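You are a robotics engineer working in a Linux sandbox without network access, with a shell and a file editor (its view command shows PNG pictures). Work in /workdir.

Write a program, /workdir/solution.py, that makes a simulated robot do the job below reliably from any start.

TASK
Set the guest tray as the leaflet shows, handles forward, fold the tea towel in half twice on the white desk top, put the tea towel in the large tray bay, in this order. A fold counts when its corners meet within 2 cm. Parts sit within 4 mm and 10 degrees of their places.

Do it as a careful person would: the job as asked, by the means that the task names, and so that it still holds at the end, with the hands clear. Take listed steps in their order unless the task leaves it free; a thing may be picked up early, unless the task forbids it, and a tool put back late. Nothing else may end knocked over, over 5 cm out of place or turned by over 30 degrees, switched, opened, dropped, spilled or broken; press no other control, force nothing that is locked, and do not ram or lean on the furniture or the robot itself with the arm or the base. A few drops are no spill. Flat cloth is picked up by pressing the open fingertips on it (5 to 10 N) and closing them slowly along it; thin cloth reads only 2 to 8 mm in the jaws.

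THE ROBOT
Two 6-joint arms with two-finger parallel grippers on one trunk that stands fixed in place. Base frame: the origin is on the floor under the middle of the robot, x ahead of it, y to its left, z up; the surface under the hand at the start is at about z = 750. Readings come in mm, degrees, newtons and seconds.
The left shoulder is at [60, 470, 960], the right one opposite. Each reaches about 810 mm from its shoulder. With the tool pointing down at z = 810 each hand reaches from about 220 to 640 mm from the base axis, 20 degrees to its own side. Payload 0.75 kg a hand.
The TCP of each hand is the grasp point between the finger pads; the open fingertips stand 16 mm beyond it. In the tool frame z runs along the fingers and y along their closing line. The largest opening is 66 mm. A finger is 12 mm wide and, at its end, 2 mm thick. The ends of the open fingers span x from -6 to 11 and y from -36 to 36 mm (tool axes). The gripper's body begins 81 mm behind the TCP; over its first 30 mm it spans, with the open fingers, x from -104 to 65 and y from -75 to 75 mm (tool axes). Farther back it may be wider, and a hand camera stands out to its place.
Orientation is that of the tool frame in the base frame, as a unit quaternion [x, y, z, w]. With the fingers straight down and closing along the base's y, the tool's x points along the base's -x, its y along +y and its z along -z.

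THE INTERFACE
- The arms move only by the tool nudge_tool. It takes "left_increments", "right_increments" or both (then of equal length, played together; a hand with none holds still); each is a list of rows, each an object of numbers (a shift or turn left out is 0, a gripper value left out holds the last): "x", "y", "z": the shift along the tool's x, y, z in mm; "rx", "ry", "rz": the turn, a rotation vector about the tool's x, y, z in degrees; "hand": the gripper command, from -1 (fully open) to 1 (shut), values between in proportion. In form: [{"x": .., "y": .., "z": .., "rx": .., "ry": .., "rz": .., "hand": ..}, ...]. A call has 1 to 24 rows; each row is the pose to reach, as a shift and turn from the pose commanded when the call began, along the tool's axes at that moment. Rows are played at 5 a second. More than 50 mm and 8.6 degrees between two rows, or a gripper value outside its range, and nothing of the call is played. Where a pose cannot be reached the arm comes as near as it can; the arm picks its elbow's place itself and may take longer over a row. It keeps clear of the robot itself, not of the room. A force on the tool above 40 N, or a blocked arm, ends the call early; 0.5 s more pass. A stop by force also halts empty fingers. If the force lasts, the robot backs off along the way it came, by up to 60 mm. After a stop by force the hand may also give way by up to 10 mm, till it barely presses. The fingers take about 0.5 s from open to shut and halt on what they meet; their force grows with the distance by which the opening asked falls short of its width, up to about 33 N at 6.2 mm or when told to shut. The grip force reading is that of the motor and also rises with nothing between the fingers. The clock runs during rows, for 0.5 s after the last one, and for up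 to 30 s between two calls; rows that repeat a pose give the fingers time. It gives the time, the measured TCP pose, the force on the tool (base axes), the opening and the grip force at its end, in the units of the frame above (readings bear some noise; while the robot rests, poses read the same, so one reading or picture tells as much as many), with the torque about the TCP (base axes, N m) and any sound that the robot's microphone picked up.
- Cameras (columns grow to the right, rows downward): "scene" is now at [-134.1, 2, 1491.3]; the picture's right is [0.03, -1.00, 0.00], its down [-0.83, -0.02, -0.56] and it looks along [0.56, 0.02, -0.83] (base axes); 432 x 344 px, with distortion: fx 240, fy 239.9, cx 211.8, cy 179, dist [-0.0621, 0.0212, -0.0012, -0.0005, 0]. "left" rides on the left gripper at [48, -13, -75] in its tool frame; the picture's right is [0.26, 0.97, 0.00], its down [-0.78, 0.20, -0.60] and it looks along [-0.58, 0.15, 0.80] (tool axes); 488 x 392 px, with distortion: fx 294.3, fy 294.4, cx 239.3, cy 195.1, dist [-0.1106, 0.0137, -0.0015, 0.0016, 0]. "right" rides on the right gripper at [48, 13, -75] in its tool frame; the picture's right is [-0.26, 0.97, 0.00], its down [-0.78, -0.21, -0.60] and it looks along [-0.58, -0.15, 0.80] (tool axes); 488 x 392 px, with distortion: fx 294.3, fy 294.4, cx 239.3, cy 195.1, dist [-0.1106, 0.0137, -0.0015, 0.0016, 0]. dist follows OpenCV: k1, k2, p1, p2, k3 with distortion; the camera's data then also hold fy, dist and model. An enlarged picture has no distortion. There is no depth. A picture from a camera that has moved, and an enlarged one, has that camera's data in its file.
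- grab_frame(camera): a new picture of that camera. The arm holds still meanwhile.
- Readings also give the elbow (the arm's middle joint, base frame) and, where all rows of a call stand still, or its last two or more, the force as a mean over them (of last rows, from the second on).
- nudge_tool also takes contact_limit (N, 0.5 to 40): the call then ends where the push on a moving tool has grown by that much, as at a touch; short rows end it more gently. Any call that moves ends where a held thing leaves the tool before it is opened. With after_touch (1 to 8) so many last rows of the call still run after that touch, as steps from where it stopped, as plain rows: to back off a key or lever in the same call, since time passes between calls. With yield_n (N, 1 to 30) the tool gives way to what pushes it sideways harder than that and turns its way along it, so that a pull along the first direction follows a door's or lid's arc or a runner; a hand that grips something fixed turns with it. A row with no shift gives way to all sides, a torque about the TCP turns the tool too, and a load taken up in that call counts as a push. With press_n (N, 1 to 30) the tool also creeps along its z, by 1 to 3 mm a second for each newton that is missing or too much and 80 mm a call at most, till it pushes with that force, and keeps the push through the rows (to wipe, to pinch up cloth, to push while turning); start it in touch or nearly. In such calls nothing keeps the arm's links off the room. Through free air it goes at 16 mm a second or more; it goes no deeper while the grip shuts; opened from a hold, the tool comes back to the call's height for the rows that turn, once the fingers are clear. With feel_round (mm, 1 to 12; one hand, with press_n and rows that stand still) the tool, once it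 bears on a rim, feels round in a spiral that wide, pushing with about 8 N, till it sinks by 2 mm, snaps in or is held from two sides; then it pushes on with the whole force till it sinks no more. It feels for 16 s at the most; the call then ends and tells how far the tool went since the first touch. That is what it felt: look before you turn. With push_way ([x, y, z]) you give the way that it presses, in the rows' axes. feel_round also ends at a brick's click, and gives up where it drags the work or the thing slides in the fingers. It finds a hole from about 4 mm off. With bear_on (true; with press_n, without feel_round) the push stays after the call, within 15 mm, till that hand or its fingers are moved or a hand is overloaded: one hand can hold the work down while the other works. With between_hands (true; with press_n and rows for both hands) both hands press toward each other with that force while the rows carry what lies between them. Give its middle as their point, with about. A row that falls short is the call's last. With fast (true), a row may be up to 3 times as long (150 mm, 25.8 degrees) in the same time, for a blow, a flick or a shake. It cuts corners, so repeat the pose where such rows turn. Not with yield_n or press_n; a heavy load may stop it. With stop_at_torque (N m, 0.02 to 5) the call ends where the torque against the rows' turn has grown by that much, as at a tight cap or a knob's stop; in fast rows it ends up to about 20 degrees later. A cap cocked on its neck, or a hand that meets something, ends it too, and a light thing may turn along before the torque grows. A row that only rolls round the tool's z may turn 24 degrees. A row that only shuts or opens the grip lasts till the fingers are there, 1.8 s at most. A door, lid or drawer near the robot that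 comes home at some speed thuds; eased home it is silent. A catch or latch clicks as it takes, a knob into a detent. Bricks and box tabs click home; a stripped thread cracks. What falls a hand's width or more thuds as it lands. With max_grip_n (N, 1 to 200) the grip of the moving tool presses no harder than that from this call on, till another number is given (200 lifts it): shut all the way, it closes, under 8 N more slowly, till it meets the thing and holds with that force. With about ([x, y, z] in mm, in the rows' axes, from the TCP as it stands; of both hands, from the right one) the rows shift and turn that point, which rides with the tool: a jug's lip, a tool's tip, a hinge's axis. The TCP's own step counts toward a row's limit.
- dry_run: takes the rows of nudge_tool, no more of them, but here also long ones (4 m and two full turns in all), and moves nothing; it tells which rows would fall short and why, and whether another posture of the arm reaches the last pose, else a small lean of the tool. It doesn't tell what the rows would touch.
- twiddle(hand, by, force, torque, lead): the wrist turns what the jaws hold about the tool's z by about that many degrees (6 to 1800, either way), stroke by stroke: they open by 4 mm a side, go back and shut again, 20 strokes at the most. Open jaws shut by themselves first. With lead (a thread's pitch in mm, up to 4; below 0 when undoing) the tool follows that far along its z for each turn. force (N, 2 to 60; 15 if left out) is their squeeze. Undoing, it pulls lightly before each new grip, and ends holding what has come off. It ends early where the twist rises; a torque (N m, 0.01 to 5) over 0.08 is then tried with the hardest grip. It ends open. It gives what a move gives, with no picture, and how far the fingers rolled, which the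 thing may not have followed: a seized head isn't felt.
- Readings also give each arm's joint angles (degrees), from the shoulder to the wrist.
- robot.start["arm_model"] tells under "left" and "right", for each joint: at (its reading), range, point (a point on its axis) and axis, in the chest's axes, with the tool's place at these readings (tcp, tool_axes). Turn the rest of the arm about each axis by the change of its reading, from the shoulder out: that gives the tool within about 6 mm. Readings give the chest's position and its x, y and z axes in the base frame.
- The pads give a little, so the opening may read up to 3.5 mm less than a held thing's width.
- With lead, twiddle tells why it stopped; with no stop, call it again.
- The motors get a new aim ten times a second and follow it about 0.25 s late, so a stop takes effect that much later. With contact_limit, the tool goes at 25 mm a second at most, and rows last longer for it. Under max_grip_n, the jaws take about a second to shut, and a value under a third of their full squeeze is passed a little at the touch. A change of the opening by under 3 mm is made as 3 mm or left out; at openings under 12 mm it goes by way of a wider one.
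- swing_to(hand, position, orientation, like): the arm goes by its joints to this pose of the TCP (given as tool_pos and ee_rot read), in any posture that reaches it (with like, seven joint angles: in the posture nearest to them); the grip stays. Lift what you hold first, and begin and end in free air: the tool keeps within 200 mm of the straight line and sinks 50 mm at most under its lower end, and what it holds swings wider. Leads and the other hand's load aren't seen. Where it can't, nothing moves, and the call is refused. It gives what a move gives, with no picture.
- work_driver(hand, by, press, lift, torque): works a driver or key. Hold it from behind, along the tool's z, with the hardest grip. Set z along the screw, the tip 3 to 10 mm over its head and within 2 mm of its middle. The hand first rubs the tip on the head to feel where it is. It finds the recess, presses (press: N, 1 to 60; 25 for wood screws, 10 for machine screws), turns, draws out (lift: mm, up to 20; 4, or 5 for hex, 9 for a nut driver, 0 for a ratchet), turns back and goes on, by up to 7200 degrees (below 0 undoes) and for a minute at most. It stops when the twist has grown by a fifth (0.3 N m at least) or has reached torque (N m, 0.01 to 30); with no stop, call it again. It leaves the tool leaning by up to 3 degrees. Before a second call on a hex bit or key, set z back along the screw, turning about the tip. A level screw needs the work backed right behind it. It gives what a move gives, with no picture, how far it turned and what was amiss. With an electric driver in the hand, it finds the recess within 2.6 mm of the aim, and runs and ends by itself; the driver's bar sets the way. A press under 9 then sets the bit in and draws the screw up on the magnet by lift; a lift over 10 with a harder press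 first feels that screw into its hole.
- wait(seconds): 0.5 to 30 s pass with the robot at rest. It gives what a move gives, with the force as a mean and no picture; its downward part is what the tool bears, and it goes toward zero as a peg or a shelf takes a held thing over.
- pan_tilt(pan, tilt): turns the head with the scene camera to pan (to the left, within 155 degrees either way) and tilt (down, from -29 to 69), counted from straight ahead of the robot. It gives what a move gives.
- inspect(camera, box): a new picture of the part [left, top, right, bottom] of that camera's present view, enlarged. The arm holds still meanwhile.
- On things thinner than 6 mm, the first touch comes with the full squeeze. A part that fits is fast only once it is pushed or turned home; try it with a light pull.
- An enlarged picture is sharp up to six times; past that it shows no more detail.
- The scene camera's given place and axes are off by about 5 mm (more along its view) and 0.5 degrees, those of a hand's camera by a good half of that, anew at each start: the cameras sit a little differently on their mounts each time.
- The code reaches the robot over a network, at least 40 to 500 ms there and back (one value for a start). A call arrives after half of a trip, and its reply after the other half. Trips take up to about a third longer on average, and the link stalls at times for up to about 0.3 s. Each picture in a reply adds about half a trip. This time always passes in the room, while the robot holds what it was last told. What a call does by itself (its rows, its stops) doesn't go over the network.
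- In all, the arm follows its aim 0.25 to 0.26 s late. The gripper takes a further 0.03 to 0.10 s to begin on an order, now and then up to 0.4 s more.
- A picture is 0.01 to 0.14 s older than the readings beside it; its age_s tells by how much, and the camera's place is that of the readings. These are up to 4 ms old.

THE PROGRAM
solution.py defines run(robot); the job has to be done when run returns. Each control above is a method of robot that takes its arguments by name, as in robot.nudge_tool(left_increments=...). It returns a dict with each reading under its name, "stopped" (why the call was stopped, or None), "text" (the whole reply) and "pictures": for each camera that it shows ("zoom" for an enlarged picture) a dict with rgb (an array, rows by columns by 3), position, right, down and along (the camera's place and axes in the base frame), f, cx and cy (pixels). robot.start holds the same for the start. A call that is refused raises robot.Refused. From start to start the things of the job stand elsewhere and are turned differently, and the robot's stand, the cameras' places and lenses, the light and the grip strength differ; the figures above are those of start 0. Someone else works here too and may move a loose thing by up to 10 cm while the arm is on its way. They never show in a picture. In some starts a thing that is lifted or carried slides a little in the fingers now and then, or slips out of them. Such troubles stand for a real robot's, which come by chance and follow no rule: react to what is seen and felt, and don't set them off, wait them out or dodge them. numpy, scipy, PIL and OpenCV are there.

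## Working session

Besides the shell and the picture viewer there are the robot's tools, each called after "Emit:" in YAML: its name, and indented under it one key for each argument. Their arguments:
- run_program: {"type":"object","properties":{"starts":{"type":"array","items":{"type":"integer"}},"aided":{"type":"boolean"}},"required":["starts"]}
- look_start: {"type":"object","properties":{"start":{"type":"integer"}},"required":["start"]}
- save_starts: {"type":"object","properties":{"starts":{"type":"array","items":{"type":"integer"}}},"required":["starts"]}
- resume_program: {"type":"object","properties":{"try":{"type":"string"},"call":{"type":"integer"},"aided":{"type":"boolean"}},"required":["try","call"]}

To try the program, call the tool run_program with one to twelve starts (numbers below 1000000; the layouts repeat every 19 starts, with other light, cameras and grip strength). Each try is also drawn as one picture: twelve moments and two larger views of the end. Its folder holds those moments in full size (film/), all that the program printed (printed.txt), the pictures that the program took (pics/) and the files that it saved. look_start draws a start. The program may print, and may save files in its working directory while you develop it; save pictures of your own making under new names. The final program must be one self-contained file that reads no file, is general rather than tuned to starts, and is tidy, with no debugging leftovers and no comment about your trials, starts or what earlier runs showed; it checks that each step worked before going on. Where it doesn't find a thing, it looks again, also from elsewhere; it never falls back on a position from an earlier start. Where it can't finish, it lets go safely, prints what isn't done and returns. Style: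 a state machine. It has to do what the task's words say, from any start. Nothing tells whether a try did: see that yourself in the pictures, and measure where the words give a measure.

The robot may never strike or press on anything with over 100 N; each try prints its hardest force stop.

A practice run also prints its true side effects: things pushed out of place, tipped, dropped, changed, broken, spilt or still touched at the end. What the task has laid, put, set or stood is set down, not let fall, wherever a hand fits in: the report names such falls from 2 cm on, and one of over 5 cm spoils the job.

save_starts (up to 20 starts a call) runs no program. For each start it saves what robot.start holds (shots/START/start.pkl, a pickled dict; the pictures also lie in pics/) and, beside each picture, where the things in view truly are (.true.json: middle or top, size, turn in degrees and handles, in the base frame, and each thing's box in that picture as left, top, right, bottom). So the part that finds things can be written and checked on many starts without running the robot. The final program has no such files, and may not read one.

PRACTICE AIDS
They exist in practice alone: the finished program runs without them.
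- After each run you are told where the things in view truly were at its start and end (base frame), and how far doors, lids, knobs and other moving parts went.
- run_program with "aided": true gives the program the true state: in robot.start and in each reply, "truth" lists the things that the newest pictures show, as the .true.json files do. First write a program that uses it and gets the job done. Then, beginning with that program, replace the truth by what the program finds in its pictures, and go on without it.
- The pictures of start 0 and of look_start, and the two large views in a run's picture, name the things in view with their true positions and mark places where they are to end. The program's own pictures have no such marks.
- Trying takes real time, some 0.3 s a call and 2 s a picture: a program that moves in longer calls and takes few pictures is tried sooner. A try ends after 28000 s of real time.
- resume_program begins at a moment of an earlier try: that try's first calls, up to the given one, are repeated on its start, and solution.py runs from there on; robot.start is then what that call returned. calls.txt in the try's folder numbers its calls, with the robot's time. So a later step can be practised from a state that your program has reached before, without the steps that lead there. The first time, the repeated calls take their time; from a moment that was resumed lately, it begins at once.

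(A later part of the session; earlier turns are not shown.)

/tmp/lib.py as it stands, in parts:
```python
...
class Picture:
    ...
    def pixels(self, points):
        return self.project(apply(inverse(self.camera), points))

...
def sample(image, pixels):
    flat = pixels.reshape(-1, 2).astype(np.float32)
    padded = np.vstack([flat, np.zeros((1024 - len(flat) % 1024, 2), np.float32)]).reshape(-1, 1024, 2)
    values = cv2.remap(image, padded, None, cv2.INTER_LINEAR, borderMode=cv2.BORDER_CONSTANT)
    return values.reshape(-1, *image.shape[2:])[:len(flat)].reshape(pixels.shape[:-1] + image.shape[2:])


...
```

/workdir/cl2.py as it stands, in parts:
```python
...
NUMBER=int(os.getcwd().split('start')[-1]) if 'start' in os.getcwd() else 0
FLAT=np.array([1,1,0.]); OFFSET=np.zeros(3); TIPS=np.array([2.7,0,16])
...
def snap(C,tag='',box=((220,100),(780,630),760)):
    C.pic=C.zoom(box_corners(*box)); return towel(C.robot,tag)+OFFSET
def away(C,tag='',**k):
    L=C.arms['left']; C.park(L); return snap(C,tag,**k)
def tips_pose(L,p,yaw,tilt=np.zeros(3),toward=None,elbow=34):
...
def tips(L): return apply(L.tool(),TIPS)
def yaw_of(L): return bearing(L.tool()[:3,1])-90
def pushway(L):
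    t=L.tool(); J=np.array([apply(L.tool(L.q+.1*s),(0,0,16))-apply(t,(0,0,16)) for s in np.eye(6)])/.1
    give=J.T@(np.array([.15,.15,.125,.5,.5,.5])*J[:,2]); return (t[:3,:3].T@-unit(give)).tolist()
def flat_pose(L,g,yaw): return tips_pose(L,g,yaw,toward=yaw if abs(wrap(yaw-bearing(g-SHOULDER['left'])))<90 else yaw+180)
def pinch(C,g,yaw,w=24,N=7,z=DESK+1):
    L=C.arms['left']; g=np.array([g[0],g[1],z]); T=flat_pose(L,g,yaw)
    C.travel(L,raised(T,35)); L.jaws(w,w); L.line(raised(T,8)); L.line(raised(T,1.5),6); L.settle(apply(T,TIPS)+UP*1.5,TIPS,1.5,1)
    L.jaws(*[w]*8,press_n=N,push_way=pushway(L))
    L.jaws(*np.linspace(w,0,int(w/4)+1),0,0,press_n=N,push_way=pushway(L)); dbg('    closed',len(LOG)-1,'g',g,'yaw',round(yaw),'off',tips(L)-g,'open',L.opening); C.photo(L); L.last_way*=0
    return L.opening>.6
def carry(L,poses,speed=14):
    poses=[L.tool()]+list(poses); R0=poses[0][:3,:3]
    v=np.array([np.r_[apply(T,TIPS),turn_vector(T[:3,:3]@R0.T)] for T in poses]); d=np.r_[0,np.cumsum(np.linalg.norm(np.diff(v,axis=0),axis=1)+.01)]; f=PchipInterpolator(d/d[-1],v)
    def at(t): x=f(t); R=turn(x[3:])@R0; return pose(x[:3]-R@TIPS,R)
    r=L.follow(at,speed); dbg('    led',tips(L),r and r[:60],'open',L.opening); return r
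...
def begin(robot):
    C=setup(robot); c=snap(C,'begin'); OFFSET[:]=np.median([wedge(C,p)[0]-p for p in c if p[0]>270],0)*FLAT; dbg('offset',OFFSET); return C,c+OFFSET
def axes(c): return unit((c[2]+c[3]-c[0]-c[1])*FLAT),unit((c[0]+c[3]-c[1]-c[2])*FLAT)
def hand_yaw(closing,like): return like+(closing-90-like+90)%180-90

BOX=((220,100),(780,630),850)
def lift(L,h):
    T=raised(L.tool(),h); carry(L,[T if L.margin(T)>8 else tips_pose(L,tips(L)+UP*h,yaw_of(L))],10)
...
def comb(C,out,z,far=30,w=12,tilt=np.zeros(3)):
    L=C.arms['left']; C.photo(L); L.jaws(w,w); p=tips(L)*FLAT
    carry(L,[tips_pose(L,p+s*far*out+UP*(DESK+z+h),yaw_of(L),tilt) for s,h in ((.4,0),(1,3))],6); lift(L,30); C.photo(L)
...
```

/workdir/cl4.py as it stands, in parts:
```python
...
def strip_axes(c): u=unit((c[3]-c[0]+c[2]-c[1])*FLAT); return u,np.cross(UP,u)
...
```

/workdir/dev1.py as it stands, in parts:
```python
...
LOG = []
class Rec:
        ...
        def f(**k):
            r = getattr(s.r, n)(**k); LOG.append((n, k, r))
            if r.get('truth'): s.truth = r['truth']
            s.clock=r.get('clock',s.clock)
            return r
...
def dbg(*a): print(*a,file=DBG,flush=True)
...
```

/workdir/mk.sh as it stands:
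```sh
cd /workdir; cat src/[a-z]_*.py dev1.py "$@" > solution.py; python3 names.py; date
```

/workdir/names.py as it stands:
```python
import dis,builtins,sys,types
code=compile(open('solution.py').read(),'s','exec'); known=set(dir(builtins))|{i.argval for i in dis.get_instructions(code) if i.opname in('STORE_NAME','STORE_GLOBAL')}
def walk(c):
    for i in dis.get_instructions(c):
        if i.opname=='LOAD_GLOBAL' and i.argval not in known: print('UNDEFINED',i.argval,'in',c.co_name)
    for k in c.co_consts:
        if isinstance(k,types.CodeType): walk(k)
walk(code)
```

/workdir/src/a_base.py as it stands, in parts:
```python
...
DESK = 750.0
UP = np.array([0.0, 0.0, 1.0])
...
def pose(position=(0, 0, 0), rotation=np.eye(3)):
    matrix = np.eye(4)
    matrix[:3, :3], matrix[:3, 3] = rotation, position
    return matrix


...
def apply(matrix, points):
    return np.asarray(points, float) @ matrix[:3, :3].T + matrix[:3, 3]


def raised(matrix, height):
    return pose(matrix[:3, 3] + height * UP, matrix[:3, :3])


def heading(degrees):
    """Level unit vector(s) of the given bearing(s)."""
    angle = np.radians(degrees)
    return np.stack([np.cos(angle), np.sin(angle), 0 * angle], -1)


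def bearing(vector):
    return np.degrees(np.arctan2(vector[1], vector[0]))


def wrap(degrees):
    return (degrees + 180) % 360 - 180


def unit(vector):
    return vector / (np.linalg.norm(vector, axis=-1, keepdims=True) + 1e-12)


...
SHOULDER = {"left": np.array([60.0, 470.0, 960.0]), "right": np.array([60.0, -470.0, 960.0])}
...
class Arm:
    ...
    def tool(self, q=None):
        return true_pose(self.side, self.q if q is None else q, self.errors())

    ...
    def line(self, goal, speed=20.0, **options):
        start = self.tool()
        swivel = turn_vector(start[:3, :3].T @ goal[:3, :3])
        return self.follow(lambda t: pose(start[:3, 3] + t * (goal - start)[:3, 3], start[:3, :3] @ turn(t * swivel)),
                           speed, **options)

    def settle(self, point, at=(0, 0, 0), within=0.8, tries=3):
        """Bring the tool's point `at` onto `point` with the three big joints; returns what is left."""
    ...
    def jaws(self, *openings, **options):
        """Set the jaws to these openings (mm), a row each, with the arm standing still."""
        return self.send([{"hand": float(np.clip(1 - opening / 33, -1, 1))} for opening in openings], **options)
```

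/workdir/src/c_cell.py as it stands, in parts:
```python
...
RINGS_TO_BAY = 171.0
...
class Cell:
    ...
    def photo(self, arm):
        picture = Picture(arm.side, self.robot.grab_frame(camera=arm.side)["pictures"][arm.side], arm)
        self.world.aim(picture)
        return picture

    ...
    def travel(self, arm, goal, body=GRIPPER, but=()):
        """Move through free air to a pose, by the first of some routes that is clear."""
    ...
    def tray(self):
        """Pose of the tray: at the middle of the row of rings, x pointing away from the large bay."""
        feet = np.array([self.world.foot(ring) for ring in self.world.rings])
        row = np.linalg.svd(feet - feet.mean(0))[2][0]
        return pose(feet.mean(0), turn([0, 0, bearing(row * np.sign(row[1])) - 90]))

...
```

View /workdir/v/a.png

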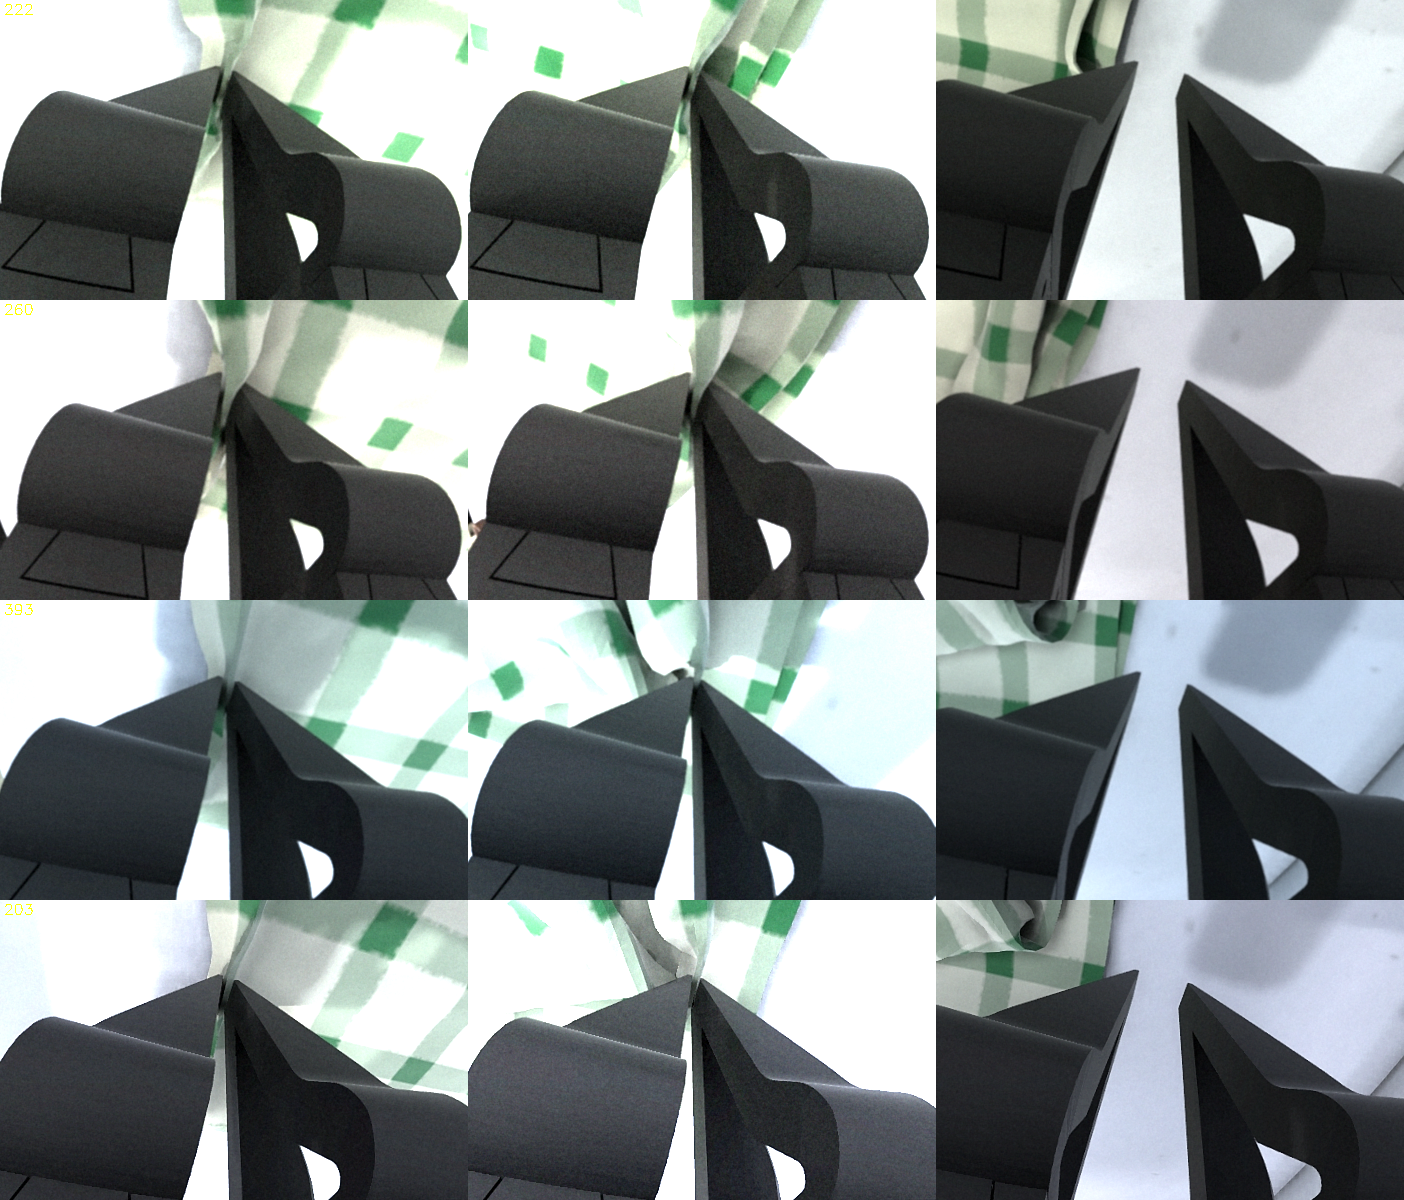

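```bash
cd /workdir && cat > cl5.py <<'E'
def pinch2(C,g,yaw,w,tilt,N=7,z=DESK+3):
    L=C.arms['left']; g=np.array([g[0],g[1],z]); T=tips_pose(L,g,yaw,tilt,toward=yaw if abs(wrap(yaw-bearing(g-SHOULDER['left'])))<90 else yaw+180)
    C.travel(L,raised(T,35)); L.jaws(w,w); L.line(raised(T,8)); L.line(raised(T,1.5),6); L.settle(apply(T,TIPS)+UP*1.5,TIPS,1.5,1)
    L.jaws(*[w]*8,press_n=N,push_way=pushway(L)); dbg('    pressed',tips(L)-g,'roll',np.degrees(L.tool()[2,1]),'wanted',np.degrees(T[2,1]))
    L.jaws(*np.linspace(w,0,int(w/4)+1),0,0,press_n=N,push_way=pushway(L)); dbg('    closed',len(LOG)-1,'g',g,'yaw',round(yaw),'off',tips(L)-g,'open',L.opening); C.photo(L); L.last_way*=0
    return L.opening>.6
def roll_over(C,aim,n,R,H,delta,yaw1,b_apex,c):
    L=C.arms['left']; g=tips(L); yaw0=yaw_of(L); yaw1=yaw0+wrap(yaw1-yaw0)
    def path(t):
        K=t*FLAT+UP*DESK-R*n; b0=(g-K)@n; e=(g-K)*FLAT-b0*n; r=R+delta
        return [tips_pose(L,K+b*n+h*UP+s*e,yaw1+(yaw0-yaw1)*s) for b,h,s in ((b0+.5*(b_apex-b0),.57*H+4,.75),(b_apex,H+6,.5),(r*.574,r*.819+4,.28),(r*.883,r*.47+4,.1),(R,t[2]-DESK,0))]
    if carry(L,path(aim(c))[:2]): return False
    if carry(L,path(aim(snap(C,'apex')))[2:]): return False
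    snap(C,'down'); return True
def mid2(C,c,H,delta,shift):
    L=C.arms['left']; u,v=axes(c); pinch(C,(c[1]+c[2])/2+8*v,bearing(u),24); c=snap(C); along=(tips(L)-(c[1]+c[2])/2)@u
    roll_over(C,lambda c:(c[0]+c[3])/2*FLAT-20*v+(shift+along)*u+UP*(DESK+8),v,128,H,delta,bearing(u),0,c); comb(C,v,11); return away(C,'MID')
def flap4(C,c,far,H,delta,aim_uv,z=20,hl=22):
    L=C.arms['left']; i,j=(2,3) if far>0 else (1,0); w=hl+2; u=unit((c[3]-c[0])*FLAT); v=np.cross(UP,u)
    for attempt in range(3):
        p,b=wedge(C,c[i]); dbg('   wedge',p-c[i],b,C.score); yaw0=hand_yaw(b,-30*far)
        C.travel(L,raised(flat_pose(L,p+10*heading(b)+22*heading(yaw0+180),yaw0),55)); L.jaws(40,40); C.pic=C.photo(L); p2,b2=wedge(C,p,12); dbg('   hand',p2-c[i],b2,C.score)
        if C.score>.7: p,b=p2,b2
        yaw0=hand_yaw(b,yaw0); out=heading(bearing(v)-40*far); yaw1=yaw0+wrap(bearing(out)-b)
        if pinch(C,p+(hl-w/2)*heading(b),yaw0,w) and roll_over(C,lambda c:c[j]*FLAT+aim_uv[0]*far*u+aim_uv[1]*v+UP*(DESK+z),v,132,H,delta,yaw1,35,snap(C)): break
        L.jaws(w,w); lift(L,30); c=away(C,'MISS'); hl+=2; w+=2
    comb(C,out,11); return away(C,'FLAP')
def direct3(C,c,d,w,outside,roll,pitch,z,K,high=220):
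    L=C.arms['left']; u,v=strip_axes(c); p=(c[0]+c[1])/2*FLAT; p=p+min((c[0]-p)@u,(c[1]-p)@u)*u; yaw=bearing(u)-90
    for attempt in range(2):
        pinch2(C,p+(w/2-outside)*u-d*v,yaw,w,roll*u); g=tips(L)*FLAT; snap(C)
        if L.opening>.6 and not carry(L,[tips_pose(L,g+UP*(DESK+60)+8*u,yaw),tips_pose(L,g+UP*(DESK+high)+25*u,yaw)],10): break
        L.jaws(w,w); lift(L,30); c=away(C,'MISS'); w+=6
    c=snap(C,'hang',BOX); short=w-outside-6
    def aim(c):
        F=(c[2]+c[3])/2*FLAT; a=unit(F-tips(L)*FLAT-d*v) if np.linalg.norm(F-tips(L)*FLAT)>170 else aim.a; aim.a=a
        return F-d*np.cross(UP,a)-short*a+UP*(DESK+z),a
    aim.a=u; t,a=aim(c); yaw=bearing(a)-90; g=tips(L); P=lambda p,s=1:tips_pose(L,p,yaw,-a*pitch*s)
    carry(L,[P(g+(t-g)*.55+UP*12,.6)],10); c=snap(C,'half',BOX); t,a=aim(c); carry(L,[P(t,1)],10); snap(C,'laid',BOX); C.photo(L); t=t*FLAT+UP*DESK
    if K==1: L.jaws(12,12); carry(L,[P(t+8*a+UP*(z+8)),P(t+25*a+UP*(z+16)),P(t+55*a+UP*(z+8))],5)
    if K in(2,3): L.jaws(12,12); carry(L,[P(t+15*a+UP*12),P(t+50*a+UP*12)],5)
    if K==4: L.jaws(6,6); carry(L,[P(t+25*a+UP*(z+10)),P(t+60*a+UP*(z+15))],25)
    if K==5: L.jaws(12,12); carry(L,[P(t+30*a+UP*(z-4)),P(t+55*a+UP*(z-4))],5)
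    lift(L,30); C.photo(L); c=away(C,'SECOND')
    if K==3:
        L.jaws(0,0); Q=lambda s,h:tips_pose(L,t+s*a+UP*h,yaw,a*30)
        C.travel(L,Q(-40,50)); carry(L,[Q(-35,13)],8); C.photo(L); carry(L,[Q(-15,11),Q(0,12),Q(15,20),Q(45,26)],5); lift(L,20); C.photo(L); c=away(C,'SECOND')
    return c,a
def drag(C,c,a,w,H):
    L=C.arms['left']; box=((220,-150),(620,620),800); tray=C.tray() if C.leaflet is not None else pose((530,30,755)); way=-tray[:3,1]
    mid=(c[2]+c[3])/2*FLAT-74*np.cross(UP,a); crease=mid-208*a
    pts=mid-np.outer(np.arange(120,260),a)+UP*(DESK+5); rgb=sample(C.pic.rgb,C.pic.pixels(pts[:,None]+np.outer(np.arange(-30,31,5),np.cross(UP,a)))).mean(1); f=np.log(rgb[:,1]/rgb[:,2])
    if not os.environ.get('MOCK'): k=np.nonzero(f>f[-10:].mean()+.07)[0].max(); crease=pts[k]*FLAT; dbg('   crease at',120+k)
    yaw=bearing(a)-90; pinch2(C,crease+(w/2-3)*a,yaw,w,a*4,z=DESK+7); g=tips(L)*FLAT; snap(C,'held',box)
    end=apply(tray,(-RINGS_TO_BAY,-90,0))*FLAT; rim=apply(tray,(-RINGS_TO_BAY-15,190,0))*FLAT; last=bearing(-way)-90
    P=lambda p,h,s:tips_pose(L,p+UP*(DESK+h),yaw+(last-yaw)*s,toward=bearing(way) if s==1 else None)
    carry(L,[P(g-15*a+5*way,25,.05),P(np.array([rim[0]-15,.7*g[1]+.3*rim[1],0]),30,.45),P(rim,H,.9)],8); snap(C,'rim',box)
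    carry(L,[P((rim+end)/2,H,1),P(end-50*way,H-5,1),P(end,17,1)],8); snap(C,'in',box)
    L.jaws(10,20,20); L.line(L.tool()@pose((0,0,-45)),8); C.photo(L); return away(C,'BAY',box=box)
E
cat > e14.py <<'E'
STARTS=[203,222,241,260,207,226,245,264,208,227,246,265]
def main(robot):
    k=STARTS.index(NUMBER); C,c=begin(robot); L=C.arms['left']
    S=[(30,2,3,-15,14,1),(34,2,3,-15,14,1),(30,2,3,30,14,2),(34,2,3,30,14,3),(28,-4,0,-15,14,1),(28,-4,0,30,25,3),(30,2,3,40,25,4),(34,2,3,40,20,5),
       (26,2,3,30,25,5),(34,2,3,0,18,1),(30,2,3,30,14,1),(34,2,3,30,14,2)][k]
    V=[(158,-8,170,-12,110,0),(158,0,170,-2,150,-5),(158,-8,150,-12,150,5),(165,-15,170,-20,150,-12)][k%4]
    dbg('VARIANT',*V,'/',*S); c=mid2(C,c,*V[:2],-6)
    c=flap4(C,c,1,*V[2:4],(-8,-14)); c=flap4(C,c,-1,*V[4:],(-4,-12))
    c,a=direct3(C,c,72,*S); drag(C,c,a,(30,36,42)[k%3],40)
if os.environ.get('MOCK'):
    STATE=[np.array([[302,592,752],[281,298,751],[697,271,754],[713,568,752.]])]; N=[0]
    def towel(robot,tag=''):
        c=STATE[0]
        if tag=='MID': c[1],c[2]=(440,400,751),(560,390,751)
        if tag=='FLAP': i=2 if c[2,1]<400 else 1; c[i]=c[3 if i==2 else 0]
        if tag=='hang': c[2:,0]=590
        return c.copy()
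    def wedge(C,p,r=0): C.score=1; return p,(50 if p[0]>480 else 112)
E
sh mk.sh cl2.py cl3.py cl4.py cl5.py e14.py && python3 mock.py 203 222 241 260 207 226 245 264 208 227 246 265 | grep -v real
```

```text
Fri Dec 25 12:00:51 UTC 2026
203 ok 74 182
222 ok 74 183
241 ok 74 183
260 Traceback (most recent call last):
  File "/workdir/solution.py", line 1061, in direct3
    C.travel(L,Q(-40,50)); carry(L,[Q(-35,13)],8); C.photo(L); carry(L,[Q(-15,11),Q(0,12),Q(15,20),Q(45,26)],5); lift(L,20); C.photo(L); c=away(C,'SECOND')
               ~^^^^^^^^
  File "/workdir/solution.py", line 1060, in <lambda>
    L.jaws(0,0); Q=lambda s,h:tips_pose(L,t+s*a+UP*h,yaw,a*30)
                              ~~~~~~~~~^^^^^^^^^^^^^^^^^^^^^^^
  File "/workdir/solution.py", line 860, in tips_pose
    if L.margin(T)<0: raise Trouble(f'limit {q}')
                      ^^^^^^^^^^^^^^^^^^^^^^^^^^^
<run_path>.Trouble: limit [  6.4  20.8 119.9 -30.6  11.4 130.1]

207 ok 74 182
226 Traceback (most recent call last):
  File "/workdir/solution.py", line 1061, in direct3
    C.travel(L,Q(-40,50)); carry(L,[Q(-35,13)],8); C.photo(L); carry(L,[Q(-15,11),Q(0,12),Q(15,20),Q(45,26)],5); lift(L,20); C.photo(L); c=away(C,'SECOND')
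               ~^^^^^^^^
  File "/workdir/solution.py", line 1060, in <lambda>
    L.jaws(0,0); Q=lambda s,h:tips_pose(L,t+s*a+UP*h,yaw,a*30)
                              ~~~~~~~~~^^^^^^^^^^^^^^^^^^^^^^^
  File "/workdir/solution.py", line 860, in tips_pose
    if L.margin(T)<0: raise Trouble(f'limit {q}')
                      ^^^^^^^^^^^^^^^^^^^^^^^^^^^
<run_path>.Trouble: limit [  6.4  20.8 119.8 -30.3  11.3 129.8]

245 ok 74 180
264 ok 74 183
208 ok 74 182
227 ok 74 183
246 ok 74 183
265 ok 74 183
```

```bash
cd /workdir && sed -i 's/yaw,a\*30)/yaw,a*20)/' cl5.py && sh mk.sh cl2.py cl3.py cl4.py cl5.py e14.py && python3 mock.py 260 226 | grep -v real
```

```text
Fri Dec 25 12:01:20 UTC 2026
260 ok 80 200
226 ok 80 201
```

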